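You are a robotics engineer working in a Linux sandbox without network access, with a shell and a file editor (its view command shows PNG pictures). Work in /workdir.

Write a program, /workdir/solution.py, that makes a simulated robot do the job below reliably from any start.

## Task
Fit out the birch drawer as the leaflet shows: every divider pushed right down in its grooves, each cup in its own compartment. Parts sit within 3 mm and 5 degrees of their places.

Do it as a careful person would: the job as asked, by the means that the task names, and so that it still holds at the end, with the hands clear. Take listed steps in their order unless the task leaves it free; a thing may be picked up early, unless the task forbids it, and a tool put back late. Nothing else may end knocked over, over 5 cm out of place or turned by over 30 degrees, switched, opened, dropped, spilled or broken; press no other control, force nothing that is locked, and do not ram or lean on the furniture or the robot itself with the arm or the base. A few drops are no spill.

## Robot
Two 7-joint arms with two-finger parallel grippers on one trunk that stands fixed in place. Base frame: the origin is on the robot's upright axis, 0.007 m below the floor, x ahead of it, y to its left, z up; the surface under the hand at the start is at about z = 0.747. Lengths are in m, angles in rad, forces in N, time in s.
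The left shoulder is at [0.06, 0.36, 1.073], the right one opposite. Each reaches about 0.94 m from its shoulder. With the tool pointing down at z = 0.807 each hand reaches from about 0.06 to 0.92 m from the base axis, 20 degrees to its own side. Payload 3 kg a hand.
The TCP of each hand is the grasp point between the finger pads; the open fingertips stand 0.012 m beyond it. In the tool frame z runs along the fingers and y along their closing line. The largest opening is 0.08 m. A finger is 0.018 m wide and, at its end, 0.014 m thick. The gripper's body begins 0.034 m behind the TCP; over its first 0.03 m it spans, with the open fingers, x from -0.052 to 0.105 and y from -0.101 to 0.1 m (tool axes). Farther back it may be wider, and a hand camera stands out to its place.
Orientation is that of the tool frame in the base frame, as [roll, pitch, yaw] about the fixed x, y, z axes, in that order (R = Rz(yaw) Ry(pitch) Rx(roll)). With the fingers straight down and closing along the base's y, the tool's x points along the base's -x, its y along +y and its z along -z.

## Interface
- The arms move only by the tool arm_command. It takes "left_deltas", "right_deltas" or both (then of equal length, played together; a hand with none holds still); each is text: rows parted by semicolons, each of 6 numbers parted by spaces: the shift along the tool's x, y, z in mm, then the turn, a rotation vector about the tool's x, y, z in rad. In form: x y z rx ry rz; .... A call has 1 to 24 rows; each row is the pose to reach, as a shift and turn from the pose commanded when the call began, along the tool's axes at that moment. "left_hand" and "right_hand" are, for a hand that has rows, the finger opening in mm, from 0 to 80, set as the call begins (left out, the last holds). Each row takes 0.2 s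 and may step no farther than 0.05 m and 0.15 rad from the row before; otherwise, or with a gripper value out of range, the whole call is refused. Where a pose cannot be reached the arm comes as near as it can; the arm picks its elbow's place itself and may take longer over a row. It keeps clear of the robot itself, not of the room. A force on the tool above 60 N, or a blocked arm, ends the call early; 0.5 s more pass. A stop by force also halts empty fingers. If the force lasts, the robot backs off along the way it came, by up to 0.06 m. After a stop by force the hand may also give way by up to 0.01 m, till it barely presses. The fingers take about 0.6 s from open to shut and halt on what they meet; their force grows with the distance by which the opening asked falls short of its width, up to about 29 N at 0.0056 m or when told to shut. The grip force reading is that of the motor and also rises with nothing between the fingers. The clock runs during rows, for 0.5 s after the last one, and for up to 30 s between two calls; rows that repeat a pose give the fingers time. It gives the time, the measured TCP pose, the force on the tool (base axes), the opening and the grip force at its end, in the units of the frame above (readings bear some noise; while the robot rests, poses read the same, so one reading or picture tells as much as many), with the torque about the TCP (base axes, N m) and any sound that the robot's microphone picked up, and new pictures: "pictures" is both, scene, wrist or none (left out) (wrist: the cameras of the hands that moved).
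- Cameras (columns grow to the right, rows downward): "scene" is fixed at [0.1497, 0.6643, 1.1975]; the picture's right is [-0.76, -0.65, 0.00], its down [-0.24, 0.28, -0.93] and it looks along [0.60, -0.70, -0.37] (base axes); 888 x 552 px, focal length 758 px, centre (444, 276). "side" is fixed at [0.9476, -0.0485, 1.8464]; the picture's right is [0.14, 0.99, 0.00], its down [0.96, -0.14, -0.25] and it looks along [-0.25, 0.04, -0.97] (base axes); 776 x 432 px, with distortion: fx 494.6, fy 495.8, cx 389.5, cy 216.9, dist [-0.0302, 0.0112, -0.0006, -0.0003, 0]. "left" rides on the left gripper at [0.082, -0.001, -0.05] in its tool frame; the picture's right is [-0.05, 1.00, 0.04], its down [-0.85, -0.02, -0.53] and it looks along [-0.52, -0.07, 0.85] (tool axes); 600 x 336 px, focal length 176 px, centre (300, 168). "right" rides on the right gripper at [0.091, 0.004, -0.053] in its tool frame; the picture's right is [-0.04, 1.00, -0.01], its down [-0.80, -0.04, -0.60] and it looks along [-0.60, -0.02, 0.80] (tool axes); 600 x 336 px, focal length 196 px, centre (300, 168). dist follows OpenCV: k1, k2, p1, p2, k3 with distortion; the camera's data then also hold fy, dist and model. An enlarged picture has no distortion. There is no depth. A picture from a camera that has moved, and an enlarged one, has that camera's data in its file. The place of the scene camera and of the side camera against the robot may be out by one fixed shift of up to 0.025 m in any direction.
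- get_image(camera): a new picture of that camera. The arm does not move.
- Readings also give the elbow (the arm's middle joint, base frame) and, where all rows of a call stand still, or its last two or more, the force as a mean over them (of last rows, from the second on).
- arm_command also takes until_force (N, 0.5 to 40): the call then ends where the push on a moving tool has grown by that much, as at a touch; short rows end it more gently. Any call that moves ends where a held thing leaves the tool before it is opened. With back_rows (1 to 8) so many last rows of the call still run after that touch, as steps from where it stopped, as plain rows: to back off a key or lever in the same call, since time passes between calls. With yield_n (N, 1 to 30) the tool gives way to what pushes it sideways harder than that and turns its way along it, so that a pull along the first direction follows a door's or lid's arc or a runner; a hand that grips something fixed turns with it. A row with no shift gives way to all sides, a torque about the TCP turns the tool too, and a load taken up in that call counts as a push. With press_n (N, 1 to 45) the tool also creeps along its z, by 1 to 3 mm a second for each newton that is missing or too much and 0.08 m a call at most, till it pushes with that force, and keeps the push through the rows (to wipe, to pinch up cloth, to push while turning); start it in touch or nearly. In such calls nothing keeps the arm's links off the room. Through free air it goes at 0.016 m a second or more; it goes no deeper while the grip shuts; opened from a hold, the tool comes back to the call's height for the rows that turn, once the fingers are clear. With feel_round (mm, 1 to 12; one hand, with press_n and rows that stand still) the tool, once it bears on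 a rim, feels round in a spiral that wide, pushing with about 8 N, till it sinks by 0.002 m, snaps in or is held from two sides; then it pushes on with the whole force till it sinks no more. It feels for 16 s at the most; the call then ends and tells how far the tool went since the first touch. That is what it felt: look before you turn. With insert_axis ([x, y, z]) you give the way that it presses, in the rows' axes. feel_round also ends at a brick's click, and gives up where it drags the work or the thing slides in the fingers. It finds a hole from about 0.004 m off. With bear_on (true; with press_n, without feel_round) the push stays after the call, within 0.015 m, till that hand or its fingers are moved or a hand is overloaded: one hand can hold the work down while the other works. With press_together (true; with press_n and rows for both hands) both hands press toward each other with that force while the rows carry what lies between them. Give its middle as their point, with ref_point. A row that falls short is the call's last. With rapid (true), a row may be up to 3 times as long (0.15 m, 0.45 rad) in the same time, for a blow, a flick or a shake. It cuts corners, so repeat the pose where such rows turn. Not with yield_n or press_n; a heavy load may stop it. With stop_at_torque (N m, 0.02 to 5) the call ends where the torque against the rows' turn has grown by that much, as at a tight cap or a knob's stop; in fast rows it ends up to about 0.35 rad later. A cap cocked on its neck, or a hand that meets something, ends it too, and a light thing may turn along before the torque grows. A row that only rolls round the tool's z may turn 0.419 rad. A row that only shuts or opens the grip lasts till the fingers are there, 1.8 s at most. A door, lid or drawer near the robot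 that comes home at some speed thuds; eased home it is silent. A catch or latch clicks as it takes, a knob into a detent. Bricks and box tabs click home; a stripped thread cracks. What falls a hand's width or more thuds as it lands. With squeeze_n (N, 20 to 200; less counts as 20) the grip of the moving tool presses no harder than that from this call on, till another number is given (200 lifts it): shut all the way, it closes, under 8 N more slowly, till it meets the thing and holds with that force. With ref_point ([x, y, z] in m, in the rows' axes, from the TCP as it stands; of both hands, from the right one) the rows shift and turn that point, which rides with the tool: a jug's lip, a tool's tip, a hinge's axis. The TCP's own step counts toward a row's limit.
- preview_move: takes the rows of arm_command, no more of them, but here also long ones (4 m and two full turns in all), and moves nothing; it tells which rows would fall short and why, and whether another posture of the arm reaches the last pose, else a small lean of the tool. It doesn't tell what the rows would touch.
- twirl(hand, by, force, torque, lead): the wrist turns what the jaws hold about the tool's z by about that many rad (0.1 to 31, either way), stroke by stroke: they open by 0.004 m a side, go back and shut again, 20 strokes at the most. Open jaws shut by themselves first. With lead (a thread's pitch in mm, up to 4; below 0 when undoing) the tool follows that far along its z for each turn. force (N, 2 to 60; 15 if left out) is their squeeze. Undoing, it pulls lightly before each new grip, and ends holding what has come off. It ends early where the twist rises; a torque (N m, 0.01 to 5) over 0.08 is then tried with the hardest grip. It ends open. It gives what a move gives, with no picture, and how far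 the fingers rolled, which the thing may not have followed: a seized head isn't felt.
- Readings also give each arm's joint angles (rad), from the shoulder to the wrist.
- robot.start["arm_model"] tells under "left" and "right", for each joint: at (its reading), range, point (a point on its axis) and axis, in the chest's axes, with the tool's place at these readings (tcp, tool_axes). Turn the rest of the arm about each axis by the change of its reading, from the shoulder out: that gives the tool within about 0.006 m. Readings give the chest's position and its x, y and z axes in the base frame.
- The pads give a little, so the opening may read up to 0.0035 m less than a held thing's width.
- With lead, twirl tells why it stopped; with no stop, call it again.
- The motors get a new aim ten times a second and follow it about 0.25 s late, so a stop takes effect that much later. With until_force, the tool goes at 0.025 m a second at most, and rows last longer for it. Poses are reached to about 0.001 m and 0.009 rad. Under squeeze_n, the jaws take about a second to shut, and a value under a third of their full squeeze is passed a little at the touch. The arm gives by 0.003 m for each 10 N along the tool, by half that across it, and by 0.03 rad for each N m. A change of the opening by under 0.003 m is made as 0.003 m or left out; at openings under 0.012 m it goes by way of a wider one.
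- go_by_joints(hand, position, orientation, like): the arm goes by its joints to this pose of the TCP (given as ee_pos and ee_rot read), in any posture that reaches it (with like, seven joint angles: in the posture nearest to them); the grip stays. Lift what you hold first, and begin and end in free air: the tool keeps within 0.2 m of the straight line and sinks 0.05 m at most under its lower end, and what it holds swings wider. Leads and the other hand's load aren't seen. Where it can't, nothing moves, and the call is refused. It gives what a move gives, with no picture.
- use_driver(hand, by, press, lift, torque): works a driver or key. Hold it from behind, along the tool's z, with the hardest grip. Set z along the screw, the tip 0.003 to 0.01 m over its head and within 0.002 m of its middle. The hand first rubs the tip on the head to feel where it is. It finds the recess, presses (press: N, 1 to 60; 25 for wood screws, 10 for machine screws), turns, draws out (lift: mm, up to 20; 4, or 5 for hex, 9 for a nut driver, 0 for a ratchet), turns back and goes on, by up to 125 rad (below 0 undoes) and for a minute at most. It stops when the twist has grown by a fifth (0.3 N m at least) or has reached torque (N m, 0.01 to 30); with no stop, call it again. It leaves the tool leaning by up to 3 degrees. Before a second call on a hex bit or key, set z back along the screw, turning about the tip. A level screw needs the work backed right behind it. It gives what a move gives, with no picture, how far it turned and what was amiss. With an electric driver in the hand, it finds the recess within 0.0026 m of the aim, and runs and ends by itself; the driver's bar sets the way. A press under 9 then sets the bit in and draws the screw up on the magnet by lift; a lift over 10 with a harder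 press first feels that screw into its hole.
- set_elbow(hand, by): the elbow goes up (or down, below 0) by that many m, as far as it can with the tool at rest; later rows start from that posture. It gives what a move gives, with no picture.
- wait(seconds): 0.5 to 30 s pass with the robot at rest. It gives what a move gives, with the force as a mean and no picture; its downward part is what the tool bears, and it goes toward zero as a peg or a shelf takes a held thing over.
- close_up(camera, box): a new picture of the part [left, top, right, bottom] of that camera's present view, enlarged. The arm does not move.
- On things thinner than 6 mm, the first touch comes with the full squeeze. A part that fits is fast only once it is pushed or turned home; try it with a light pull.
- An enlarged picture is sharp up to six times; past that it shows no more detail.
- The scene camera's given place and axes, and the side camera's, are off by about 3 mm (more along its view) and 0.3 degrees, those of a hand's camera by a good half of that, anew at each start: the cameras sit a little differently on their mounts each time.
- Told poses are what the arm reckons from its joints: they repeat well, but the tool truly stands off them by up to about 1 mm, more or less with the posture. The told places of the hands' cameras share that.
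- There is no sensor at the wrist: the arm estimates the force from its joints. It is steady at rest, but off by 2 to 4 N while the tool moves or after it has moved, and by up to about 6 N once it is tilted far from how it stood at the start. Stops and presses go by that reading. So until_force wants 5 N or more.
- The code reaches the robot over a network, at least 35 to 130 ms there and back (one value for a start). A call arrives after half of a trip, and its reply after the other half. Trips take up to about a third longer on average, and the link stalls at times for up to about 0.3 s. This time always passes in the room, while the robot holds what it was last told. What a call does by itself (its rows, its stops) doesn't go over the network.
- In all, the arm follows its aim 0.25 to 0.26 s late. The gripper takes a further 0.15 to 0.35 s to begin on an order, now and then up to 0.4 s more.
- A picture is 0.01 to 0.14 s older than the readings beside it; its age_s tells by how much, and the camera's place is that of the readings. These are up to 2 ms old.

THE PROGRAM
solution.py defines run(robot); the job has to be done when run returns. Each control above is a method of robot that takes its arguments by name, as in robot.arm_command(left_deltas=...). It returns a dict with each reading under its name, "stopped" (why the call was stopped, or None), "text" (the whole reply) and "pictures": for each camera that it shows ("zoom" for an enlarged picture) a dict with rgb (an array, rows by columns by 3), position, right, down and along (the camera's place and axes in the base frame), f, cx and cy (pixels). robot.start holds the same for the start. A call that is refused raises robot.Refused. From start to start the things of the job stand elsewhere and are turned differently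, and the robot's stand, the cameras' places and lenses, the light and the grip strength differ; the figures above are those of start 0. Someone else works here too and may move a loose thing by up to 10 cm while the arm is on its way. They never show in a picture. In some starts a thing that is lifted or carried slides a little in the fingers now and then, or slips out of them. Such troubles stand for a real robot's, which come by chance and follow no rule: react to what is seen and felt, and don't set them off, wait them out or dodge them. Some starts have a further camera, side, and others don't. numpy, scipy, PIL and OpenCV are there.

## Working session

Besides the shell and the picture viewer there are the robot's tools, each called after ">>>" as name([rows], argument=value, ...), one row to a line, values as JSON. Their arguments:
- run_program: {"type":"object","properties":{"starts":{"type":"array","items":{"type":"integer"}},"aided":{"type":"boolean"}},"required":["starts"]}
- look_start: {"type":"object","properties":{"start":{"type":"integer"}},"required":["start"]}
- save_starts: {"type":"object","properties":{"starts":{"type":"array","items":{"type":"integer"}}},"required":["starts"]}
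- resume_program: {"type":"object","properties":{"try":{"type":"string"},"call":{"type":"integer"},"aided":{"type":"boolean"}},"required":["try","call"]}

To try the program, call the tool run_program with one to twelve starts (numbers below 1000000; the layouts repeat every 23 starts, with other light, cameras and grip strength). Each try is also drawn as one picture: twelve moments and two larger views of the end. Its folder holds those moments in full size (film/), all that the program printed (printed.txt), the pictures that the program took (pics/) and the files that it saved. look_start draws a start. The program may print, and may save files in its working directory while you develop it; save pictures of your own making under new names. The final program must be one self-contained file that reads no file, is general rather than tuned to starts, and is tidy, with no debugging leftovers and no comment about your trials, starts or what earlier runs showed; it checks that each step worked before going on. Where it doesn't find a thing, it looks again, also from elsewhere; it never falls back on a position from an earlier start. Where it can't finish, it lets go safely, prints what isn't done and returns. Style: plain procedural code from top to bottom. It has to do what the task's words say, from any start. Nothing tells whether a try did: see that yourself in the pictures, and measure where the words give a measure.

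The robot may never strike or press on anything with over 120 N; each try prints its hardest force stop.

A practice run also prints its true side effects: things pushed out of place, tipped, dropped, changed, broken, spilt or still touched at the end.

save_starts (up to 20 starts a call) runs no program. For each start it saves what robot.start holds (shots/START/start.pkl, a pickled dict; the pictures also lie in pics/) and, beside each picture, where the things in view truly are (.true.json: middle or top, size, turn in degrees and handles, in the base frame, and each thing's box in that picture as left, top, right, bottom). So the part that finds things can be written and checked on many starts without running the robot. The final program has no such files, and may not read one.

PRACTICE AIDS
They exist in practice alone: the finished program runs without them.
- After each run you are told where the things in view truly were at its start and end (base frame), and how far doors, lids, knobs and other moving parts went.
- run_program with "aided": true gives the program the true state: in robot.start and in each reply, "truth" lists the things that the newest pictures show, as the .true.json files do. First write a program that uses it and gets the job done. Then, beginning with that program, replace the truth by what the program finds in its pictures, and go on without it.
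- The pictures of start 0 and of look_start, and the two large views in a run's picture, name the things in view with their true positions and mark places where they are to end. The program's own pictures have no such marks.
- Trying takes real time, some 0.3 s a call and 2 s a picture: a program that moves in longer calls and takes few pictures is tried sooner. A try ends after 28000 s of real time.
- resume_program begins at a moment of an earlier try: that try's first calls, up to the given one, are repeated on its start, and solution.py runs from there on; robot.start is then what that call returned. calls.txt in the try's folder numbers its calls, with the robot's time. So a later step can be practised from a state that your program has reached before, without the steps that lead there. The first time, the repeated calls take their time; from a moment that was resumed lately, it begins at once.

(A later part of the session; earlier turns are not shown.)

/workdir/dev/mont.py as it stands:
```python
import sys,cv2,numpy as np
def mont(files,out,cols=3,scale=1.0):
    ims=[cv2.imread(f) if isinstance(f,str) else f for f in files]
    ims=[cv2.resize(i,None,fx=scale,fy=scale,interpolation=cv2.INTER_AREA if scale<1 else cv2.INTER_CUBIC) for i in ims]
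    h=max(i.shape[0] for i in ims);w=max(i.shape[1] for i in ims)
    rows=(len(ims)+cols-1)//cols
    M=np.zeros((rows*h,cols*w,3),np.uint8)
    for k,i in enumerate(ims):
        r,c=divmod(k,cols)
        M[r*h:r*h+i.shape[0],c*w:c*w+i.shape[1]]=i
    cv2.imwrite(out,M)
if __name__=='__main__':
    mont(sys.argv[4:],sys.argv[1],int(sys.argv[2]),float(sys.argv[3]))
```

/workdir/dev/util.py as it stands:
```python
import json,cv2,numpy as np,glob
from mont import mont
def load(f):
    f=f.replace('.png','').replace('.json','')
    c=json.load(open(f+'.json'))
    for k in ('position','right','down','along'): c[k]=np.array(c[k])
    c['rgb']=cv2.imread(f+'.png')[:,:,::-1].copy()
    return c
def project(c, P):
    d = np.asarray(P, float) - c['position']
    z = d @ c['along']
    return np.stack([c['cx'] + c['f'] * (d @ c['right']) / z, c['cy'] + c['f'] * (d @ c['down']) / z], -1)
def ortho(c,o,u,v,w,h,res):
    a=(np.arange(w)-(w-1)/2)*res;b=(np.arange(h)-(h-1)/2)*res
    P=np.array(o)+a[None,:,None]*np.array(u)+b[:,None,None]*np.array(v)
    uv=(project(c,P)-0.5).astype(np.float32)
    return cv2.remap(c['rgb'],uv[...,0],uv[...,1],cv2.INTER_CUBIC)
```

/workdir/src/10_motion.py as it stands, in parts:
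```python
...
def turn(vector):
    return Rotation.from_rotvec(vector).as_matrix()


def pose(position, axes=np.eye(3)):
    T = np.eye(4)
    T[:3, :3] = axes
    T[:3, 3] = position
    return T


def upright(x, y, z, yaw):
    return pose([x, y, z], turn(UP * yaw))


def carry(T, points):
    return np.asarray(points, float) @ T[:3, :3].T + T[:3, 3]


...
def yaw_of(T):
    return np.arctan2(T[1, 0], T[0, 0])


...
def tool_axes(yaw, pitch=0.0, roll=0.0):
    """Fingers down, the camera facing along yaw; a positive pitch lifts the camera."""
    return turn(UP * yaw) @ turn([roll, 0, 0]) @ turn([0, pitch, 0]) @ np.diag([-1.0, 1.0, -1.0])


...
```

```bash
cd /workdir && cat > src/00_head.py <<'EOF'
import cv2
import numpy as np
from numpy.linalg import inv, norm
from scipy.spatial.transform import Rotation

UP = np.array([0.0, 0.0, 1.0])
HANDS = ('left', 'right')

# The arms.
WRIST_BACK, WRIST_OUT = 0.207, 0.088
STRETCH = 0.712
ROLL_MIDDLE, ROLL_SPAN = {'left': -0.785, 'right': 0.785}, 2.7

# The kit at its nominal size; the real size is this times a measured scale.
DRAWER_DEPTH, DRAWER_WIDTH, DRAWER_HEIGHT, WALL, FLOOR = 0.264, 0.404, 0.061, 0.012, 0.006
THICK, HEIGHT = 0.010, 0.045
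GROOVE_WIDTH, GROOVE_DEPTH = 0.011, 0.0035
LENGTH = {'rail': 0.3852, 'grooved': 0.1672, 'short': 0.0732}
COLUMN, ROW = 0.078, 0.040
RAIL_X, GROOVED_X, BACK_X = 0.047, -0.039, 0.086
RACK_FLOOR = 0.006
CUP_RADIUS, CUP_WALL, CUP_HEIGHT = 0.028, 0.003, 0.062

S = {}
EOF
cat > src/20_vision.py <<'EOF'


# ---------------------------------------------------------------- shapes

def grooved_line(start, end, grooves):
    """Corners from start to end, with grooves cut to the left at these distances from the middle."""
    start, end = np.array(start), np.array(end)
    along = (end - start) / norm(end - start)
    deep = np.array([-along[1], along[0]]) * GROOVE_DEPTH
    corners = [start]
    for at in sorted(grooves):
        near, far = ((start + end) / 2 + along * (at + side * GROOVE_WIDTH / 2) for side in (-1, 1))
        corners += [near, near + deep, far + deep, far]
    return corners


def ring(corners, z):
    points = np.c_[corners, np.full(len(corners), z)]
    return np.stack([points, np.roll(points, -1, 0)], 1)


def prism(corners, bottom, top):
    low, high = ring(corners, bottom), ring(corners, top)
    return np.concatenate([high, low, np.stack([low[:, 0], high[:, 0]], 1)])


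def make_shapes():
    """Edges and solid boxes of each kind of thing, about the middle of its underside."""
    columns, rows = COLUMN * np.array([-1.5, -0.5, 0.5, 1.5]), ROW * np.array([-1, 0, 1])
    shapes = {}
    for kind, grooves in (('rail', columns), ('grooved', rows), ('short', np.zeros(0))):
        x, y = LENGTH[kind] / 2, THICK / 2
        corners = grooved_line([-x, -y], [x, -y], grooves) + [[x, -y]] + grooved_line([x, y], [-x, y], grooves) + [[-x, y]]
        starts, ends = np.r_[-x, grooves + GROOVE_WIDTH / 2], np.r_[grooves - GROOVE_WIDTH / 2, x]
        boxes = [[[a, -y, 0], [b, y, HEIGHT]] for a, b in zip(starts, ends)]
        boxes.append([[-x, GROOVE_DEPTH - y, 0], [x, y - GROOVE_DEPTH, HEIGHT]])
        shapes[kind] = {'edges': prism(corners, 0, HEIGHT), 'boxes': np.array(boxes)}

    a, b, top = DRAWER_DEPTH / 2, DRAWER_WIDTH / 2, DRAWER_HEIGHT
    x, y = a - WALL, b - WALL
    sides = np.r_[GROOVED_X + rows, RAIL_X]
    inner = (grooved_line([-x, -y], [-x, y], columns) + grooved_line([-x, y], [x, y], sides)
             + grooved_line([x, y], [x, -y], columns) + grooved_line([x, -y], [-x, -y], -sides))
    boxes = [[[-a, -b, 0], [a, b, FLOOR]]]
    for side in (-1, 1):
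        boxes.append([[side * (x + GROOVE_DEPTH), -b, 0], [side * a, b, top]])
        boxes.append([[-a, side * (y + GROOVE_DEPTH), 0], [a, side * b, top]])
        for u, v in zip(np.r_[-b, columns + GROOVE_WIDTH / 2], np.r_[columns - GROOVE_WIDTH / 2, b]):
            boxes.append([[side * x, u, 0], [side * a, v, top]])
        for u, v in zip(np.r_[-a, sides + GROOVE_WIDTH / 2], np.r_[sides - GROOVE_WIDTH / 2, a]):
            boxes.append([[u, side * y, 0], [v, side * b, top]])
    outer = prism([[-a, -b], [a, -b], [a, b], [-a, b]], 0, top)
    shapes['drawer'] = {'edges': np.concatenate([outer, prism(inner, FLOOR, top)]), 'boxes': np.sort(boxes, 1)}

    angles = np.linspace(0, 2 * np.pi, 48, endpoint=False)
    circle = np.c_[np.cos(angles), np.sin(angles)]
    half = 0.85 * CUP_RADIUS
    shapes['cup'] = {'edges': np.concatenate([ring(circle * r, CUP_HEIGHT) for r in (CUP_RADIUS, CUP_RADIUS - CUP_WALL)]),
                     'boxes': np.array([[[-half, -half, 0], [half, half, CUP_HEIGHT]]])}
    return shapes


SHAPES = make_shapes()


def along_edges(edges, counts):
    """So many evenly spread points on each edge, and the edge's direction at each."""
    index = np.repeat(np.arange(len(edges)), counts)
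    share = (np.arange(len(index)) - np.repeat(np.cumsum(counts) - counts, counts) + 0.5) / counts[index]
    run = (edges[:, 1] - edges[:, 0])[index]
    return edges[index, 0] + run * share[:, None], run / norm(run, axis=1, keepdims=True)


def hand_boxes(width):
    """Boxes round the gripper's body, its counterweight and the fingers, in the tool's axes."""
    boxes = [[[-0.022, -0.102, -0.11], [0.022, 0.102, -0.034]], [[-0.052, -0.018, -0.08], [-0.022, 0.018, -0.034]]]
    for side in (-1, 1):
        for inner, outer, back, front in ((0, 0.0155, -0.008, 0.0125), (0.005, 0.022, -0.017, -0.006), (0.011, 0.028, -0.035, -0.015)):
            boxes.append([[-0.0105, side * (width / 2 + inner), back], [0.0105, side * (width / 2 + outer), front]])
    return np.sort(boxes, 1)


# ---------------------------------------------------------------- pictures

def eye_of(picture):
    axes = Rotation.from_matrix(np.c_[picture['right'], picture['down'], picture['along']]).as_matrix()
    return pose(picture['position'], axes)


def project(view, points):
    """Pixel places of points, counted so that the first pixel's middle is 0."""
    local = carry(inv(view['eye']), points)
    return local[..., :2] / np.maximum(local[..., 2:], 1e-4) * view['f'] + view['centre'] - 0.5


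def in_frame(view, pixels, margin=0):
    return ((pixels > margin) & (pixels < np.array(view['image'].shape[1::-1]) - 1 - margin)).all(-1)


def read_pixels(image, pixels):
    flat = np.clip(pixels, -10, 10000).astype(np.float32).reshape(len(pixels), -1, 2)
    values = cv2.remap(image, flat, None, cv2.INTER_LINEAR, borderMode=cv2.BORDER_REPLICATE)
    return values.reshape(pixels.shape[:-1] + image.shape[2:])


def solid(thing):
    return thing['T'], SHAPES[thing['kind']]['boxes'] * S['scale']


def hidden(view, points, solids):
    """Which points lie behind the camera's own hand or one of the solids."""
    behind = np.zeros(len(points), bool)
    for T, boxes in list(solids) + view['blinds']:
        eye = carry(inv(T), view['eye'][:3, 3])
        rays = (carry(inv(T), points) - eye)[:, None] + 1e-12
        low, high = (boxes[:, 0] + 0.0001 - eye) / rays, (boxes[:, 1] - 0.0001 - eye) / rays
        enter, leave = np.minimum(low, high).max(2), np.maximum(low, high).min(2)
        behind |= ((enter < leave) & (enter < 1) & (leave > 0)).any(1)
    return behind


def edge_field(image, blur=0.8):
    """Edges as doubled directions (cos, sin), nearly 1 long on the crest of any clear edge."""
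    image = cv2.GaussianBlur(image, (0, 0), blur)
    gx, gy = (cv2.Scharr(image, cv2.CV_32F, *order) / 32 for order in ((1, 0), (0, 1)))
    field = np.dstack([(gx * gx - gy * gy).sum(2), (2 * gx * gy).sum(2)])
    power = norm(field, axis=2) + 1e-9
    strength = np.sqrt(power)
    crest = cv2.dilate(strength, np.ones((3, 3), np.uint8))
    weight = (strength / crest) ** 2 * strength / (strength + 2.5)
    return (field * (weight / power)[..., None]).astype(np.float32)


def doubled(directions):
    """Doubled direction of the normal to lines with these directions."""
    angle = 2 * np.arctan2(directions[..., 1], directions[..., 0])
    return -np.stack([np.cos(angle), np.sin(angle)], -1)


def detect(views, outline, z, centre, half, yaws, pitch, count=1, solids=()):
    """Best places (score, x, y, yaw) for a level outline at height z, within `half` of the centre."""
    radius = int(norm(outline[..., :2], axis=2).max() / pitch) + 2
    xs, ys = (c + pitch * np.arange(-int(h / pitch) - radius, int(h / pitch) + radius + 1) for c, h in zip(centre, half))
    grid = np.dstack(np.broadcast_arrays(xs[None], ys[:, None], z))
    total, number = 0, 0
    for view in views:
        pixels = project(view, grid)
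        coarse = grid[::3, ::3]
        blind = hidden(view, coarse.reshape(-1, 3), solids).reshape(coarse.shape[:2]).astype(np.float32)
        seen = in_frame(view, pixels, 2) & (cv2.resize(blind, grid.shape[1::-1]) < 0.1)
        shrink = pitch * view['f'] / norm(view['eye'][:3, 3] - [*centre, z])
        image = cv2.GaussianBlur(view['image'], (0, 0), 0.4 * shrink) if shrink > 1.3 else view['image']
        total, number = total + edge_field(read_pixels(image, pixels)) * seen[..., None], number + seen
    field = (total / np.maximum(number, 0.5 + len(views) / 2)[..., None]).astype(np.float32)

    lengths = norm(outline[:, 1] - outline[:, 0], axis=1)
    counts = np.ceil(lengths / (0.25 * pitch)).astype(int)
    points, directions = along_edges(outline, counts)
    weights = np.repeat(lengths / counts, counts)
    lengthwise = np.abs(directions[:, 0]) > 0.707
    best, best_yaw = np.full(grid.shape[:2], -1.0), np.zeros(grid.shape[:2])
    for yaw in yaws:
        R = turn(UP * yaw)
        cells = np.rint(points @ R.T / pitch).astype(int) + radius
        score = 1
        for group in (lengthwise, ~lengthwise):
            kernel = np.zeros((2 * radius + 1, 2 * radius + 1, 2), np.float32)
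            marks = doubled(directions[group] @ R.T) * (weights[group] / weights[group].sum())[:, None]
            np.add.at(kernel, (cells[group, 1], cells[group, 0]), marks)
            score = score * np.maximum(sum(cv2.filter2D(field[..., k], -1, kernel[..., k]) for k in (0, 1)), 0)
        best_yaw[score > best] = yaw
        best = np.maximum(best, score)
    peaks = best == cv2.dilate(best, np.ones((5, 5), np.uint8))
    rows, columns = np.nonzero(peaks[radius:-radius, radius:-radius])
    found = [(np.sqrt(best[r, c]), xs[c], ys[r], best_yaw[r, c]) for r, c in zip(rows + radius, columns + radius)]
    return sorted(found, reverse=True)[:count]


def visible_marks(view, edges, T, solids, spacing=4.0):
    """Points and directions, a few pixels apart, on those edges of a thing at T that the view shows."""
    lengths = norm(edges[:, 1] - edges[:, 0], axis=1)
    nearest = norm(carry(T, edges.mean(1)) - view['eye'][:3, 3], axis=1)
    counts = np.clip(lengths * view['f'] / nearest / spacing + 0.3, 0, 250).astype(int)
    points, directions = along_edges(edges, counts)
    pixels = project(view, carry(T, points))
    stride = norm(project(view, carry(T, points + directions * np.repeat(lengths / np.maximum(counts, 1), counts)[:, None])) - pixels, axis=1)
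    keep = in_frame(view, pixels, 4) & (np.diff(np.floor(np.cumsum(np.minimum(stride / spacing, 1))), prepend=0) > 0)
    keep[keep] = ~hidden(view, carry(T, points[keep]), solids)
    return points[keep], directions[keep]


def find_edges(view, points, directions, reach):
    """For points on edges: how far off, in pixels, the picture has edges, how strong they are,
    and by how many pixels each point's edge moves with the point."""
    pixels = project(view, points)
    tangent = project(view, points + 1e-4 * directions) - pixels
    tangent /= norm(tangent, axis=1, keepdims=True) + 1e-12
    normal = tangent[:, ::-1] * [-1, 1]
    slope = np.stack([((project(view, points + 1e-5 * axis) - pixels) * normal).sum(1) / 1e-5 for axis in np.eye(3)], 1)
    steps = np.arange(-reach - 1.5, reach + 1.6, 0.5)
    spots = pixels[:, None, None] + steps[:, None, None] * normal[:, None, None] + np.array([[-1.2], [0], [1.2]]) * tangent[:, None, None]
    profile = read_pixels(view['smooth'], spots).mean(2)
    rise = norm(profile[:, 2:] - profile[:, :-2], axis=2)
    before, here, after = rise[:, :-2], rise[:, 1:-1], rise[:, 2:]
    crest = (here > before) & (here >= after) & (here > 2.0)
    offsets = steps[2:-2] + 0.25 * (after - before) / np.maximum(2 * here - before - after, 1e-6)
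    return np.where(crest, offsets, 0), np.where(crest, here, 0), slope


def fit_edges(views, edges, boxes, T, give, reach=3.0, solids=()):
    """Moves a shape from T till its edges lie on those in the views. `give` tells how far it may
    shift and turn along its own axes, and grow. Gives pose, growth and the share of edges found."""
    give = np.array(give, float) + 1e-9
    moved, growth, share = np.zeros(7), 1.0, 0.0
    for width in (reach, max(0.6 * reach, 1.5), 1.5, 1.0):
        offsets, strengths, slopes = [], [], []
        for view in views:
            points, directions = visible_marks(view, edges * growth, T, list(solids) + [(T, boxes * growth)])
            if len(points):
                offset, strength, slope = find_edges(view, carry(T, points), directions @ T[:3, :3].T, np.ceil(2 * width))
                slope = slope @ T[:3, :3]
                offsets.append(offset)
                strengths.append(strength)
                slopes.append(np.c_[slope, np.cross(points, slope), (points * slope).sum(1)])
        if sum(map(len, offsets)) < 12:
            return T, growth, 0.0
        offsets, strengths, J = np.vstack(offsets), np.vstack(strengths), np.vstack(slopes) * give
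        trust = strengths / (strengths + 6)
        step, each = np.zeros(7), np.arange(len(J))
        for _ in range(5):
            misses = offsets - (J @ step)[:, None]
            merit = trust / (1 + (misses / width) ** 2) ** 2
            pick = merit.argmax(1)
            weight = merit[each, pick] * 4 / width ** 2
            step = np.linalg.solve(J.T @ (J * weight[:, None]) + np.eye(7), J.T @ (weight * offsets[each, pick]) - moved)
        moved += step
        T = T @ pose((step * give)[:3], turn((step * give)[3:6]))
        growth *= 1 + step[6] * give[6]
        share = ((np.abs(misses) < 0.9) & (strengths > 2.5)).any(1).mean()
    return T, growth, share
EOF
cat > dev/lib.py <<'EOF'
import glob,pickle,sys,time
sys.path.insert(0,'/workdir/dev')
from mont import mont
for f in sorted(glob.glob('/workdir/src/*.py')): exec(compile(open(f).read(),f,'exec'))
np.set_printoptions(precision=4,suppress=True,linewidth=160)
def mkview(p):
    im=p['rgb'].astype(np.float32)
    return dict(image=im,smooth=cv2.GaussianBlur(im,(0,0),0.6),eye=eye_of(p),f=p['f'],centre=np.array([p['cx'],p['cy']]),tool=p['tool'],blinds=[(p['tool'],hand_boxes(p['width']))],hand=p['hand'],tag=p.get('tag'),width=p['width'])
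def sets():
    for f in sorted(glob.glob('/workdir/runs/00[67]_start*/data.pkl')):
        d=pickle.load(open(f,'rb')); d['views']=[mkview(p) for p in d['pics']]; d['name']=f.split('/')[-2]; yield d
def draw(view,items,k=2,solids=()):
    im=cv2.resize(view['image'].astype(np.uint8),None,fx=k,fy=k,interpolation=cv2.INTER_CUBIC)[:,:,::-1].copy()
    for edges,boxes,T in items:
        p,_=visible_marks(view,edges,T,list(solids)+[(T2,b) for _,b,T2 in items])
        if len(p)==0: continue
        for u,v in (project(view,carry(T,p))+0.5)*k-0.5:
            cv2.circle(im,(int(round(u)),int(round(v))),1 if k>1.5 else 0,(255,0,255),-1)
    return im
def item(kind,T,s): return SHAPES[kind]['edges']*s,SHAPES[kind]['boxes']*s,T
def top_outline(kind,s):
    e=SHAPES[kind]['edges']; return e[(e[:,:,2]>e[:,:,2].max()-1e-6).all(1)]*s
EOF
cat > dev/t3.py <<'EOF'
exec(open('/workdir/dev/lib.py').read())
out={};ims=[]
for d in sets():
    t0=time.time()
    tr=[t for t in d['truth'] if t['name']=='birch drawer'][0]
    v=[v for v in d['views'] if v['tag']=='over'][0]
    best=max((detect([v],top_outline('drawer',s),0.743+0.061*s,(0.66,-0.03),(0.2,0.35),np.radians(np.arange(-24,25,2)),0.004)[0]+(s,) for s in np.arange(0.88,1.13,0.02)))
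    sc,x,y,yaw,s=best
    t1=time.time()
    T=upright(x,y,0.743,yaw)
    T,g,q=fit_edges([v],*item('drawer',T,s),[.01,.01,0,0,0,.05,.03]); s*=g
    vs=[v for v in d['views'] if v['tag'] in('over',)]
    # height along the first view's rays
    cand=[]
    e=v['eye'][:3,3]
    for k in np.arange(0.93,1.07,0.005):
        Tk=pose(e+(T[:3,3]-e)*k,T[:3,:3])
        cand.append((fit_edges(vs[1:],*item('drawer',Tk,s*k),[.001,.001,0,0,0,.003,0],reach=1.5)[2],k,Tk))
    q2,k,T=max(cand,key=lambda c:c[0]); s*=k
    T,g,q3=fit_edges(vs,*item('drawer',T,s),[.01,.01,.01,0,0,.05,.03]); s*=g
    vs=[v for v in d['views'] if v['tag'] in('drawerz',)]
    T,g,q4=fit_edges(vs,*item('drawer',T,s),[.01,.01,.01,0,0,.05,.03],reach=4); s*=g
    print(d['name'],'score %.2f q %.2f %.2f %.2f %.2f'%(sc,q,q2,q3,q4),'err',(T[:3,3]-[*tr['centre'][:2],tr['foot_top_z'][0]])*1000,'yaw %.1f'%(np.degrees(yaw_of(T))-(tr['yaw']%180-90)),'L %.1f'%(s*404-tr['size'][0]*1000),'t %.1f %.1f'%(t1-t0,time.time()-t1))
    out[d['name']]=(T,s)
    ims.append(draw(vs[0],[item('drawer',T,s)],1.5))
pickle.dump(out,open('dev/drawers.pkl','wb'))
mont(ims[:2],'dev/a5.png',2)
EOF
python3 dev/t3.py
```

```text
006_start23 score 0.67 q 0.95 0.81 0.90 0.71 err [0.5696 0.8406 3.9727] yaw -0.0 L -2.0 t 5.1 0.8
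007_start24 score 0.59 q 0.91 0.81 0.82 0.67 err [-1.3318  3.466  12.6973] yaw 0.1 L -11.0 t 5.1 0.9
007_start25 score 0.62 q 0.93 0.54 0.65 0.54 err [-4.8128  1.7336 10.7707] yaw -0.0 L -10.9 t 5.2 0.8
007_start27 score 0.59 q 0.84 0.95 0.73 0.79 err [  3.1478   1.0818 -12.4804] yaw -0.4 L 17.1 t 5.2 0.8
007_start29 score 0.56 q 0.88 0.95 0.89 0.84 err [-0.1864 -0.1486  0.0571] yaw 0.3 L 0.5 t 5.0 0.8
007_start30 score 0.60 q 0.80 0.82 0.77 0.67 err [ 1.2858 -1.2678 -0.1682] yaw 0.4 L -0.6 t 4.9 0.7
007_start31 score 0.60 q 0.88 0.88 0.83 0.79 err [0.7721 2.3232 7.448 ] yaw 0.1 L -5.5 t 4.8 0.8
007_start32 score 0.69 q 0.88 0.87 0.86 0.92 err [-0.1156  0.7753 -1.3915] yaw -0.3 L 0.8 t 4.9 0.8
007_start34 score 0.57 q 0.95 0.94 0.87 0.68 err [0.2025 2.6001 1.6376] yaw 0.1 L -4.8 t 4.9 0.8
```

```bash
cd /workdir && cat > dev/bundle.py <<'EOF'
exec(open('/workdir/dev/lib.py').read())
NAMES=['DRAWER_DEPTH','DRAWER_HEIGHT','WALL','FLOOR','GROOVE_WIDTH','GROOVE_DEPTH','COLUMN','ROW','RAIL_X','GROOVED_X']
def edges_with(name=None,d=0):
    if name: globals()[name]+=d
    e=make_shapes()['drawer']
    if name: globals()[name]-=d
    return e
D=list(sets())
for d in D:
    tr=[t for t in d['truth'] if t['name']=='birch drawer'][0]
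    d['tr']=tr
    d['T']=upright(*tr['centre'][:2],tr['foot_top_z'][0],np.radians(tr['yaw']%180-90)); d['s']=tr['size'][0]/0.404
    d['vs']=[v for v in d['views'] if v['tag'] in('over','drawerz','survey','drawer')]
    d['m']={h:np.zeros(6) for h in HANDS}
    for v in d['vs']: v['e']=np.zeros(6); v['eye0']=v['eye'].copy()
def X(e): return pose(e[:3],turn(e[3:]))
for width in (3,2,1.5,1,1,0.7,0.7,0.7):
    sh=edges_with(); E=sh['edges']; dE=[(edges_with(n,1e-4)['edges']-E)/1e-4 for n in NAMES]
    ng=len(NAMES); Hg=np.zeros((ng,ng)); bg=np.zeros(ng); keep=[]; res=[]
    for d in D:
        nv=len(d['vs']); n=ng+5+12+6*nv
        H=np.zeros((n,n)); b=np.zeros(n); T,s=d['T'],d['s']
        for i,v in enumerate(d['vs']):
            v['eye']=v['tool']@X(v['e'])@inv(v['tool'])@v['eye0']@X(d['m'][v['hand']])
            L=norm(E[:,1]-E[:,0],axis=1); cnt=(L*v['f']/0.35/3+0.3).astype(int)
            p,dr=along_edges(E,cnt); P=carry(T,p*s)
            ok=in_frame(v,project(v,P),4)&~hidden(v,P,[(T,sh['boxes']*s)])&(p[:,2]>0.001)
            if ok.sum()<20: continue
            dp=np.stack([(along_edges(E+1e-4*x,cnt)[0]-p)[ok]/1e-4 for x in dE],1)
            p,dr,P=p[ok],dr[ok],P[ok]
            off,st,g=find_edges(v,P,dr@T[:3,:3].T,np.ceil(2*width))
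            merit=st/(st+10)/(1+(off/width)**2)**2; k=merit.argmax(1); e=np.arange(len(k)); w=merit[e,k]*2/width**2; r=off[e,k]
            gl=g@T[:3,:3]
            J=np.zeros((len(p),n))
            J[:,:ng]=(dp*gl[:,None]).sum(2)*s
            J[:,ng:ng+3]=gl; J[:,ng+3]=np.cross(p*s,gl)[:,2]; J[:,ng+4]=(p*gl).sum(1)
            gc=g@v['eye'][:3,:3]; o=ng+5+6*HANDS.index(v['hand'])
            J[:,o:o+6]=-np.c_[gc,np.cross(carry(inv(v['eye']),P),gc)]
            gt=g@v['tool'][:3,:3]; o=ng+17+6*i
            J[:,o:o+6]=-np.c_[gt,np.cross(carry(inv(v['tool']),P),gt)]
            H+=J.T@(J*w[:,None]); b+=J.T@(w*r); res.append(np.sqrt((w*r*r).sum()/w.sum()))
        sig=np.r_[[1e3]*(ng+5),([0.002]*3+[0.003]*3)*2,([0.0004]*3+[0.0007]*3)*nv]
        cur=np.r_[np.zeros(ng+5),d['m']['left'],d['m']['right'],np.concatenate([v['e'] for v in d['vs']])]
        H+=np.diag(1/sig**2); b-=cur/sig**2
        Hi=inv(H[ng:,ng:]); Hg+=H[:ng,:ng]-H[:ng,ng:]@Hi@H[ng:,:ng]; bg+=b[:ng]-H[:ng,ng:]@Hi@b[ng:]
        d['own']=np.linalg.solve(H,b)[:ng]
        keep.append((Hi,H[ng:,:ng],b[ng:]))
    dg=np.linalg.solve(Hg,bg) if width<3 else np.zeros(ng)
    for nm,x in zip(NAMES,dg): globals()[nm]+=x
    for d,(Hi,C,b) in zip(D,keep):
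        x=Hi@(b-C@dg)
        d['T']=d['T']@upright(*x[:4]); d['s']+=x[4]; d['m']['left']+=x[5:11]; d['m']['right']+=x[11:17]
        for i,v in enumerate(d['vs']): v['e']+=x[17+6*i:23+6*i]
    print(width,'rms %.2f'%np.mean(res),{n:round(float(globals()[n])*1000,2) for n in NAMES})
np.set_printoptions(precision=2)
for d in D:
    tr=d['tr']
    print(d['name'][-7:],(d['T'][:3,3]-[*tr['centre'][:2],tr['foot_top_z'][0]])*1000,'L %.1f'%(d['s']*404-tr['size'][0]*1000),d['m']['left']*1000,d['m']['right']*1000,d['own']*1000)
pickle.dump({d['name']:(d['T'],d['s'],d['m']) for d in D},open('dev/drawers.pkl','wb'))
EOF
python3 dev/bundle.py | tail -12
```

```text
0.7 rms 0.24 {'DRAWER_DEPTH': 264.07, 'DRAWER_HEIGHT': 61.68, 'WALL': 11.93, 'FLOOR': 6.81, 'GROOVE_WIDTH': 11.61, 'GROOVE_DEPTH': 3.53, 'COLUMN': 77.86, 'ROW': 40.03, 'RAIL_X': 46.96, 'GROOVED_X': -38.87}
0.7 rms 0.24 {'DRAWER_DEPTH': 264.08, 'DRAWER_HEIGHT': 61.72, 'WALL': 11.93, 'FLOOR': 6.85, 'GROOVE_WIDTH': 11.6, 'GROOVE_DEPTH': 3.54, 'COLUMN': 77.87, 'ROW': 40.03, 'RAIL_X': 46.95, 'GROOVED_X': -38.87}
0.7 rms 0.23 {'DRAWER_DEPTH': 264.08, 'DRAWER_HEIGHT': 61.72, 'WALL': 11.92, 'FLOOR': 6.85, 'GROOVE_WIDTH': 11.6, 'GROOVE_DEPTH': 3.55, 'COLUMN': 77.87, 'ROW': 40.03, 'RAIL_X': 46.94, 'GROOVED_X': -38.88}
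start23 [0.19 0.27 0.25] L -0.4 [-0.63  0.13 -0.81 -0.33 -1.31  0.98] [-0.23 -1.63  2.21  2.11 -1.61  1.21] [ 0.03 -5.42  0.   -5.46  0.01  0.02  0.03 -0.03 -0.06 -0.02]
start24 [-0.16  0.18  0.82] L 0.2 [-2.22 -0.01 -2.06  0.45 -0.39  0.07] [-4.22 -0.68  1.54  1.87  2.11 -2.42] [ 0.01  5.21 -0.01  5.18  0.01 -0.01 -0.   -0.03  0.01 -0.01]
start25 [-0.11  0.3  -0.28] L -0.4 [-0.63  2.12  1.01 -2.7   0.57 -3.57] [ 0.18 -1.42 -0.48  5.06 -4.38 -5.24] [-0.08  4.51  0.03  4.6   0.    0.02 -0.03  0.05 -0.01  0.02]
start27 [ 0.37  0.15 -1.12] L 0.6 [-0.39  2.12  2.84 -0.74 -0.79  0.81] [ 0.7   0.27  2.02  5.18 -0.64 -1.71] [-0.    0.48  0.03  0.39  0.02  0.02  0.01  0.   -0.05 -0.02]
start29 [-0.08 -0.89 -1.5 ] L 0.4 [-0.87  0.08  0.82 -0.64 -0.11  2.35] [-2.17 -0.87  0.33 -1.    2.41  0.87] [-0.02 -1.82 -0.01 -1.89 -0.01  0.01  0.01  0.07  0.03  0.02]
start30 [ 0.45 -0.1  -2.07] L 0.2 [-1.8  -0.12 -1.55  2.48  3.05 -2.43] [ 0.43 -0.5   1.06 -0.8   1.8   0.44] [ 0.06 -1.42  0.07 -1.29  0.01  0.06  0.   -0.22  0.14 -0.11]
start31 [1.04 0.33 1.02] L -0.1 [ 0.09  0.09  0.98  3.3  -4.01  0.1 ] [-0.72  1.18  1.54  3.99 -1.53 -1.5 ] [ 0.08 -1.85 -0.   -1.88  0.02 -0.02 -0.02  0.06 -0.03 -0.01]
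start32 [ 0.14  0.56 -1.64] L 0.6 [-0.05 -0.   -0.58 -1.02 -0.7   0.46] [-0.47  0.53 -0.14 -0.44  1.42 -1.87] [-0.01 -9.91 -0.02 -9.8  -0.05 -0.03 -0.01 -0.02  0.02 -0.01]
start34 [-0.52  0.43 -1.98] L -0.0 [-2.94 -0.42 -0.29 -2.12  0.35  3.51] [-1.59 -0.56 -4.13  2.05  0.42  1.94] [-0.05  1.16 -0.09  1.08 -0.02  0.01  0.05 -0.01  0.   -0.04]
```

```bash
cd /workdir && sed -i "s/^GROOVE_WIDTH, GROOVE_DEPTH = .*/GROOVE_WIDTH, GROOVE_DEPTH = 0.0116, 0.0035/; s/^LENGTH = .*/LENGTH = {'rail': 0.385, 'grooved': 0.167, 'short': 0.073}/" src/00_head.py && cat > dev/t4.py <<'EOF'
exec(open('/workdir/dev/lib.py').read())
B=pickle.load(open('dev/drawers.pkl','rb'))
def X(e): return pose(e[:3],turn(e[3:]))
ims=[]
acc={}
for d in sets():
    for v in d['views']:
        if v['tag']!='fingerz': continue
        v['eye']=v['eye']@X(B[d['name']][2][v['hand']])
        for side in (-1,1):
            ys=side*(v['width']/2+np.arange(-50,300)*1e-4); zs=np.arange(-350,160)*1e-4
            P=np.dstack(np.broadcast_arrays(0.009,ys[None],zs[:,None]))
            im=read_pixels(v['image'],project(v,carry(v['tool'],P)))
            acc.setdefault((v['width']>0.05),[]).append(im)
for k in acc: ims+= [np.mean(acc[k],0),acc[k][5]]
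for im in ims:
    for k in range(0,510,50):
        im[k,:10]=(255,0,0)
        if k<350: im[:10,k]=(255,0,0)
mont([i.astype(np.uint8)[:,:,::-1] for i in ims],'dev/a6.png',4)
EOF
python3 dev/t4.py
```

```text
(no output)
```

View /workdir/dev/a6.png

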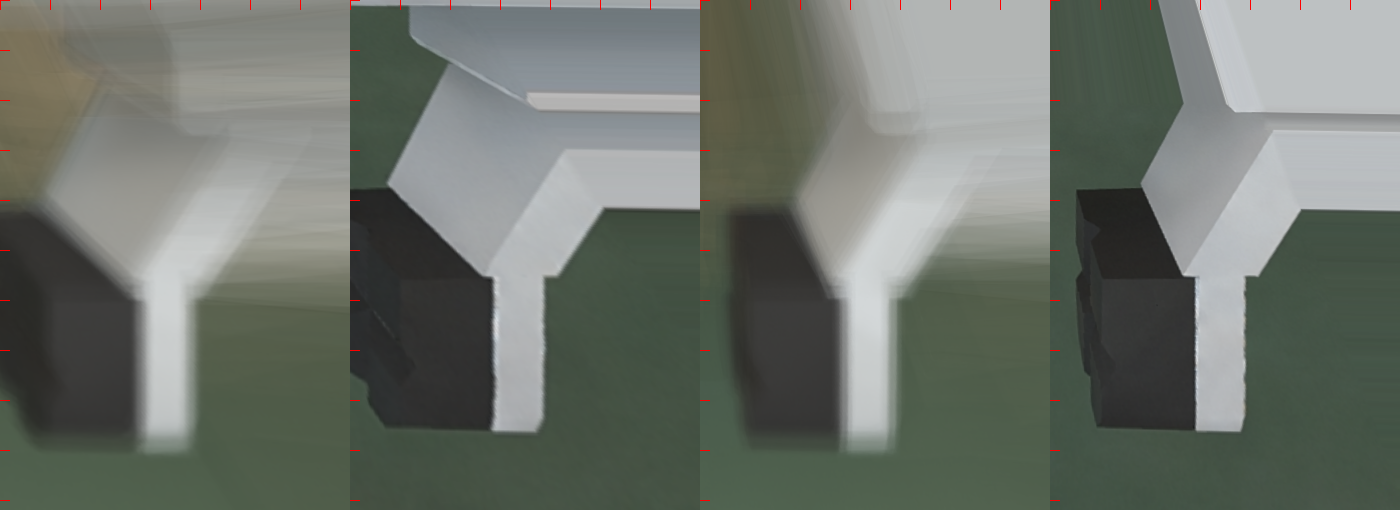

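```bash
cd /workdir && cat > dev/t5.py <<'EOF'
exec(open('/workdir/dev/lib.py').read())
B=pickle.load(open('dev/drawers.pkl','rb'))
def X(e): return pose(e[:3],turn(e[3:]))
def fedges(w,g):
    zt,b,d,zf,c=g; E=[]
    for sd in (-1,1):
        y=lambda a: sd*(w/2+a)
        E+=[[[.009,y(.002),zt],[.009,y(.013),zt]],[[.009,y(b),-.004],[.009,y(b),.0085]],[[.009,y(d),-.004],[.009,y(d),.0085]],
            [[-.009,y(.001),zf],[-.009,y(.0055),zf]],[[-.007,y(c),zf],[.007,y(c),zf]]]
    return np.array(E)
g=np.array([.0095,.0093,.0142,-.0055,.0085])
C=[]
for d in sets():
    for h in HANDS:
        vs=[v for v in d['views'] if v['tag']=='fingerz' and v['hand']==h]
        m0=B[d['name']][2][h]
        for v in vs: v['eye0']=v['eye']
        C.append(dict(vs=vs,m0=m0,m=m0.copy(),n=d['name'][-2:]+h[0]))
for wd in (4,4,3,2,1.5,1,0.7,0.5,0.5):
    Hg=np.zeros((5,5));bg=np.zeros(5);keep=[];res=[]
    for c in C:
        H=np.zeros((11,11));b=np.zeros(11)
        for v in c['vs']:
            width=wd*v['f']/400
            v['eye']=v['eye0']@X(c['m']); E=fedges(v['width'],g); cnt=np.full(10,8)
            p,dr=along_edges(E,cnt); dp=np.stack([(along_edges(fedges(v['width'],g+1e-4*e),cnt)[0]-p)/1e-4 for e in np.eye(5)],1)
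            T=v['tool'];P=carry(T,p)
            off,st,sl=find_edges(v,P,dr@T[:3,:3].T,np.ceil(2*width))
            merit=st/(st+10)/(1+(off/width)**2)**2; k=merit.argmax(1); e=np.arange(len(k)); w=merit[e,k]*2/width**2; r=off[e,k]
            gc=sl@v['eye'][:3,:3]
            J=np.c_[(dp*(sl@T[:3,:3])[:,None]).sum(2),-gc,-np.cross(carry(inv(v['eye']),P),gc)]
            H+=J.T@(J*w[:,None]);b+=J.T@(w*r); res.append(np.sqrt((w*r*r).sum()/w.sum()))
        sig=np.array([.001]*3+[.0015]*3)
        H[5:,5:]+=np.diag(1/sig**2); b[5:]-=(c['m']-c['m0'])/sig**2
        Hi=inv(H[5:,5:]);Hg+=H[:5,:5]-H[:5,5:]@Hi@H[5:,:5];bg+=b[:5]-H[:5,5:]@Hi@b[5:];keep.append((Hi,H[5:,:5],b[5:]))
    dg=np.linalg.solve(Hg,bg) if wd<3 else np.zeros(5); g+=dg
    for c,(Hi,K,b) in zip(C,keep): c['m']+=Hi@(b-K@dg)
print(g*1000,np.mean(res))
np.set_printoptions(precision=2)
for c in C: print(c['n'],c['m']*1000,(c['m']-c['m0'])*1000)
print(np.mean([c['m'] for c in C],0)*1000,np.std([c['m'] for c in C],0)*1000,np.std([c['m']-c['m0'] for c in C],0)*1000)
M=np.array([np.r_[(inv(c['vs'][0]['tool'])@c['vs'][0]['eye0'])[:3,3]*1000,(inv(c['vs'][0]['tool'])@c['vs'][0]['eye0'])[:3,2],c['vs'][0]['f']/2.2] for c in C]); print(M.min(0),M.max(0))
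EOF
python3 dev/t5.py
```

```text
[ 9.5436  9.395  14.2902 -5.4829  8.4577] 0.33747959304252695
23l [-0.89 -0.21 -0.58  0.14 -1.88 -0.07] [-0.25 -0.34  0.23  0.47 -0.57 -1.05]
23r [ 0.05 -2.32  2.77  2.53  0.11  1.82] [ 0.28 -0.7   0.56  0.42  1.72  0.61]
24l [-2.26 -0.91 -0.98  0.06 -0.99  0.2 ] [-0.04 -0.9   1.09 -0.39 -0.59  0.14]
24r [-3.18 -1.32  1.94  2.28  1.64 -1.09] [ 1.04 -0.64  0.4   0.42 -0.47  1.33]
25l [-1.31  1.13  1.68 -2.76  1.2  -0.48] [-0.69 -0.99  0.67 -0.06  0.62  3.09]
25r [ 0.39 -2.47 -1.53  5.83 -3.22 -4.31] [ 0.21 -1.06 -1.05  0.78  1.16  0.94]
27l [-0.82  1.51  2.73 -0.97 -1.95  1.39] [-0.43 -0.61 -0.11 -0.23 -1.16  0.59]
27r [ 0.58  0.25  1.19  4.82 -1.74  1.23] [-0.12 -0.02 -0.83 -0.37 -1.11  2.94]
29l [ 0.02  0.67 -0.03 -1.23 -0.83  0.79] [ 0.89  0.59 -0.85 -0.59 -0.72 -1.56]
29r [-1.66 -0.54 -0.33 -1.78  2.14  2.35] [ 0.51  0.33 -0.66 -0.78 -0.27  1.47]
30l [-1.23  0.21 -2.55  1.94  1.57 -3.64] [ 0.58  0.33 -1.   -0.55 -1.49 -1.22]
30r [ 0.68 -0.01  0.46 -0.62  2.43 -1.73] [ 0.25  0.48 -0.6   0.19  0.63 -2.17]
31l [-1.02 -1.25  2.09  5.06 -4.05  1.39] [-1.1  -1.33  1.1   1.76 -0.04  1.29]
31r [-1.23  0.19  2.25  4.79 -1.77  0.65] [-0.51 -0.99  0.71  0.81 -0.24  2.15]
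32l [-0.3  -0.11 -1.01 -0.42 -2.55  0.66] [-0.25 -0.11 -0.43  0.61 -1.85  0.2 ]
32r [-0.7   0.72 -0.98 -1.14 -1.3  -0.76] [-0.23  0.19 -0.85 -0.7  -2.72  1.11]
34l [-3.82 -0.18 -1.01 -2.2   4.64  2.16] [-0.88  0.24 -0.72 -0.08  4.3  -1.35]
34r [-1.24 -0.51 -5.3   1.2  -0.19  3.  ] [ 0.35  0.05 -1.17 -0.86 -0.61  1.05]
[-1.   -0.29  0.04  0.97 -0.37  0.2 ] [1.18 1.04 2.03 2.64 2.19 1.91] [0.57 0.59 0.76 0.67 1.5  1.47]
[ 81.55  -4.4  -54.9   -0.63  -0.07   0.78 166.  ] [ 93.8    3.87 -48.66  -0.49   0.06   0.87 209.14]
```

```bash
cd /workdir && cat > dev/t6.py <<'EOF'
exec(open('/workdir/dev/lib.py').read())
B=pickle.load(open('dev/drawers.pkl','rb'))
NM={'rail':'long drawer rail','grooved':'grooved divider','short':'short divider','cup':'organizer cup'}
for d in sets():
    T,s,m=B[d['name']]; S['scale']=s; z0=T[2,3]+0.0007
    line=d['name'][-2:]
    for kind,hand,off,half,yaws in (('grooved','left',(.05,.35),(.25,.2),range(-90,90,3)),('short','right',(0,-.35),(.3,.2),range(-90,90,5)),('cup','right',(0.05,-.35),(.33,.22),[0]),('rail',None,(.2,0),(.12,.25),np.arange(65,115,1.))):
        t0=time.time()
        vs=[v for v in d['views'] if v['tag']=='survey' and v['hand']==hand] if hand else [v for v in d['views'] if v['tag']=='drawer'][1::2]
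        tr=[t for t in d['truth'] if NM[kind] in t['name']]
        z=z0+(0.062 if kind=='cup' else 0.051)*s
        f=detect(vs,top_outline(kind,s),z,T[:2,3]+off,half,np.radians(yaws),0.0015,60,[(T,SHAPES['drawer']['boxes']*s)])
        good=[];bad=[];used=set()
        for sc,x,y,yaw in f:
            dd=[np.hypot(x-t['centre'][0],y-t['centre'][1]) for t in tr]; k=int(np.argmin(dd))
            if dd[k]<0.005 and k not in used: good.append(sc); used.add(k)
            elif dd[k]>=0.005: bad.append((sc,dd[k]))
        line+=' | %s %d/%d %.2f-%.2f bad %.2f@%.0f %.0fs'%(kind,len(good),len(tr),min(good+[9]),max(good+[0]),bad[0][0],bad[0][1]*1000,time.time()-t0)
    print(line)
EOF
python3 dev/t6.py
```

```text
23 | grooved 4/4 0.19-0.22 bad 0.12@9 1s | short 7/7 0.38-0.52 bad 0.33@29 1s | cup 3/3 0.47-0.49 bad 0.22@10 0s | rail 0/1 9.00-0.00 bad 0.15@9 2s
24 | grooved 3/4 0.13-0.17 bad 0.11@15 2s | short 7/7 0.39-0.44 bad 0.31@10 1s | cup 3/3 0.43-0.49 bad 0.24@15 0s | rail 0/1 9.00-0.00 bad 0.17@13 3s
25 | grooved 4/4 0.20-0.23 bad 0.10@16 1s | short 7/7 0.35-0.46 bad 0.40@7 1s | cup 2/3 0.44-0.50 bad 0.48@7 0s | rail 0/1 9.00-0.00 bad 0.13@12 2s
27 | grooved 3/4 0.14-0.17 bad 0.12@20 1s | short 7/7 0.54-0.63 bad 0.32@7 1s | cup 2/3 0.46-0.49 bad 0.47@6 0s | rail 1/1 0.09-0.09 bad 0.13@12 2s
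29 | grooved 4/4 0.22-0.32 bad 0.17@6 1s | short 7/7 0.49-0.58 bad 0.36@6 1s | cup 3/3 0.45-0.47 bad 0.24@12 0s | rail 1/1 0.20-0.20 bad 0.14@7 2s
30 | grooved 4/4 0.12-0.22 bad 0.11@16 1s | short 7/7 0.45-0.64 bad 0.34@6 1s | cup 3/3 0.46-0.50 bad 0.22@11 0s | rail 1/1 0.13-0.13 bad 0.15@10 2s
31 | grooved 4/4 0.14-0.20 bad 0.11@13 1s | short 7/7 0.48-0.61 bad 0.36@5 1s | cup 3/3 0.43-0.51 bad 0.48@6 0s | rail 1/1 0.16-0.16 bad 0.16@10 2s
32 | grooved 4/4 0.28-0.38 bad 0.15@41 1s | short 7/7 0.58-0.62 bad 0.30@14 1s | cup 3/3 0.49-0.54 bad 0.16@210 0s | rail 1/1 0.23-0.23 bad 0.17@12 3s
34 | grooved 4/4 0.15-0.22 bad 0.10@316 1s | short 7/7 0.39-0.51 bad 0.38@34 1s | cup 3/3 0.46-0.49 bad 0.26@16 0s | rail 1/1 0.13-0.13 bad 0.13@9 2s
```

```bash
cd /workdir && cat > dev/t7.py <<'EOF'
exec(open('/workdir/dev/lib.py').read())
B=pickle.load(open('dev/drawers.pkl','rb'))
ims=[]
for d in sets():
    if d['name'][-2:] not in ('24','25','30','34'): continue
    T,s,m=B[d['name']]
    row=[]
    for nm,vs,w in (('grooved',[v for v in d['views'] if v['tag']=='survey' and v['hand']=='left'],110),('rail',[v for v in d['views'] if v['tag']=='drawer'][:2],50),('short',[v for v in d['views'] if v['tag']=='survey' and v['hand']=='right'],80)):
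        c=np.mean([t['centre'] for t in d['truth'] if nm in t['name']],0)
        for v in vs:
            P=np.dstack(np.broadcast_arrays(c[0]-np.arange(-150,150)[:,None]*1e-3,c[1]-np.arange(-w,w)[None]*1e-3,T[2,3]+0.051*s))
            if nm=='rail': P=np.dstack(np.broadcast_arrays(c[0]-np.arange(-w,w)[None]*1e-3,c[1]-np.arange(-70,230)[:,None]*1e-3,T[2,3]+0.051*s))
            row.append(read_pixels(v['image'],project(v,P)).astype(np.uint8)[:,:,::-1])
    ims.append(np.hstack(row))
mont(ims,'dev/a7.png',2,0.9)
EOF
python3 dev/t7.py
```

```text
(no output)
```

View /workdir/dev/a7.png

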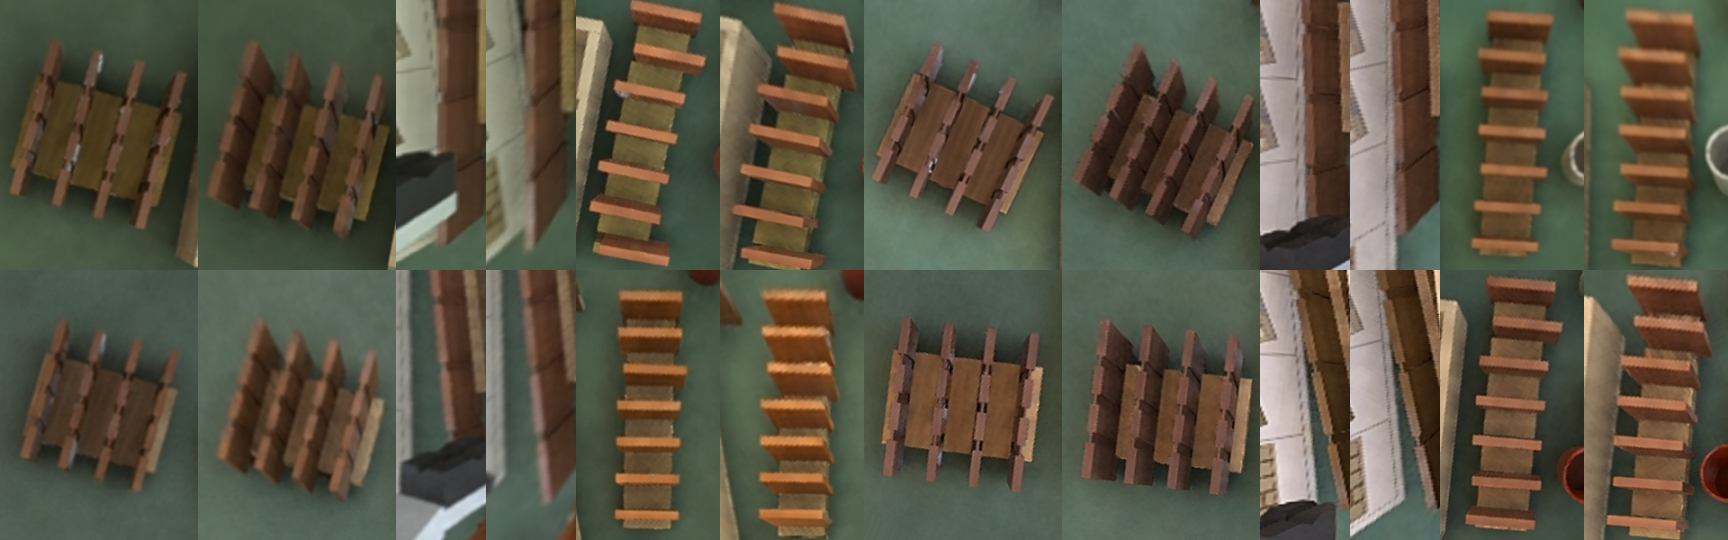

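```bash
cd /workdir && cat > dev/t8.py <<'EOF'
exec(open('/workdir/dev/lib.py').read())
import util
fs=sorted(glob.glob('runs/005_start0/pics/*zoom.png'))
ims=[]
for f,yaw,w in zip(fs[:2],(0.7,0.7+np.pi/2),(0.08,0.01)):
    c=util.load(f); T=pose([0.55,0.05,0.95],tool_axes(yaw)); c['tool']=T;c['width']=w;c['hand']='right'; v=mkview(c)
    im=c['rgb'][:,:,::-1].copy()
    boxes=[[[-0.016,-0.098,-0.06],[0.016,0.098,-0.034]],[[-0.052,-0.015,-0.08],[-0.032,0.015,-0.044]]]+[[[-.009,sd*w/2,-.0055],[.009,sd*(w/2+.0143),.0095]] for sd in (-1,1)]
    for lo,hi in boxes:
        for e in prism([[lo[0],lo[1]],[hi[0],lo[1]],[hi[0],hi[1]],[lo[0],hi[1]]],lo[2],hi[2]):
            a,b=np.rint(project(v,carry(T,e))).astype(int); cv2.line(im,tuple(a),tuple(b),(255,0,255),1)
    cv2.circle(im,tuple(np.rint(project(v,carry(T,[0.091,0.004,-0.053]))).astype(int)),3,(0,255,255),-1)
    ims.append(im[100:520,150:780])
mont(ims,'dev/a8.png',2)
EOF
python3 dev/t8.py
```

```text
(no output)
```

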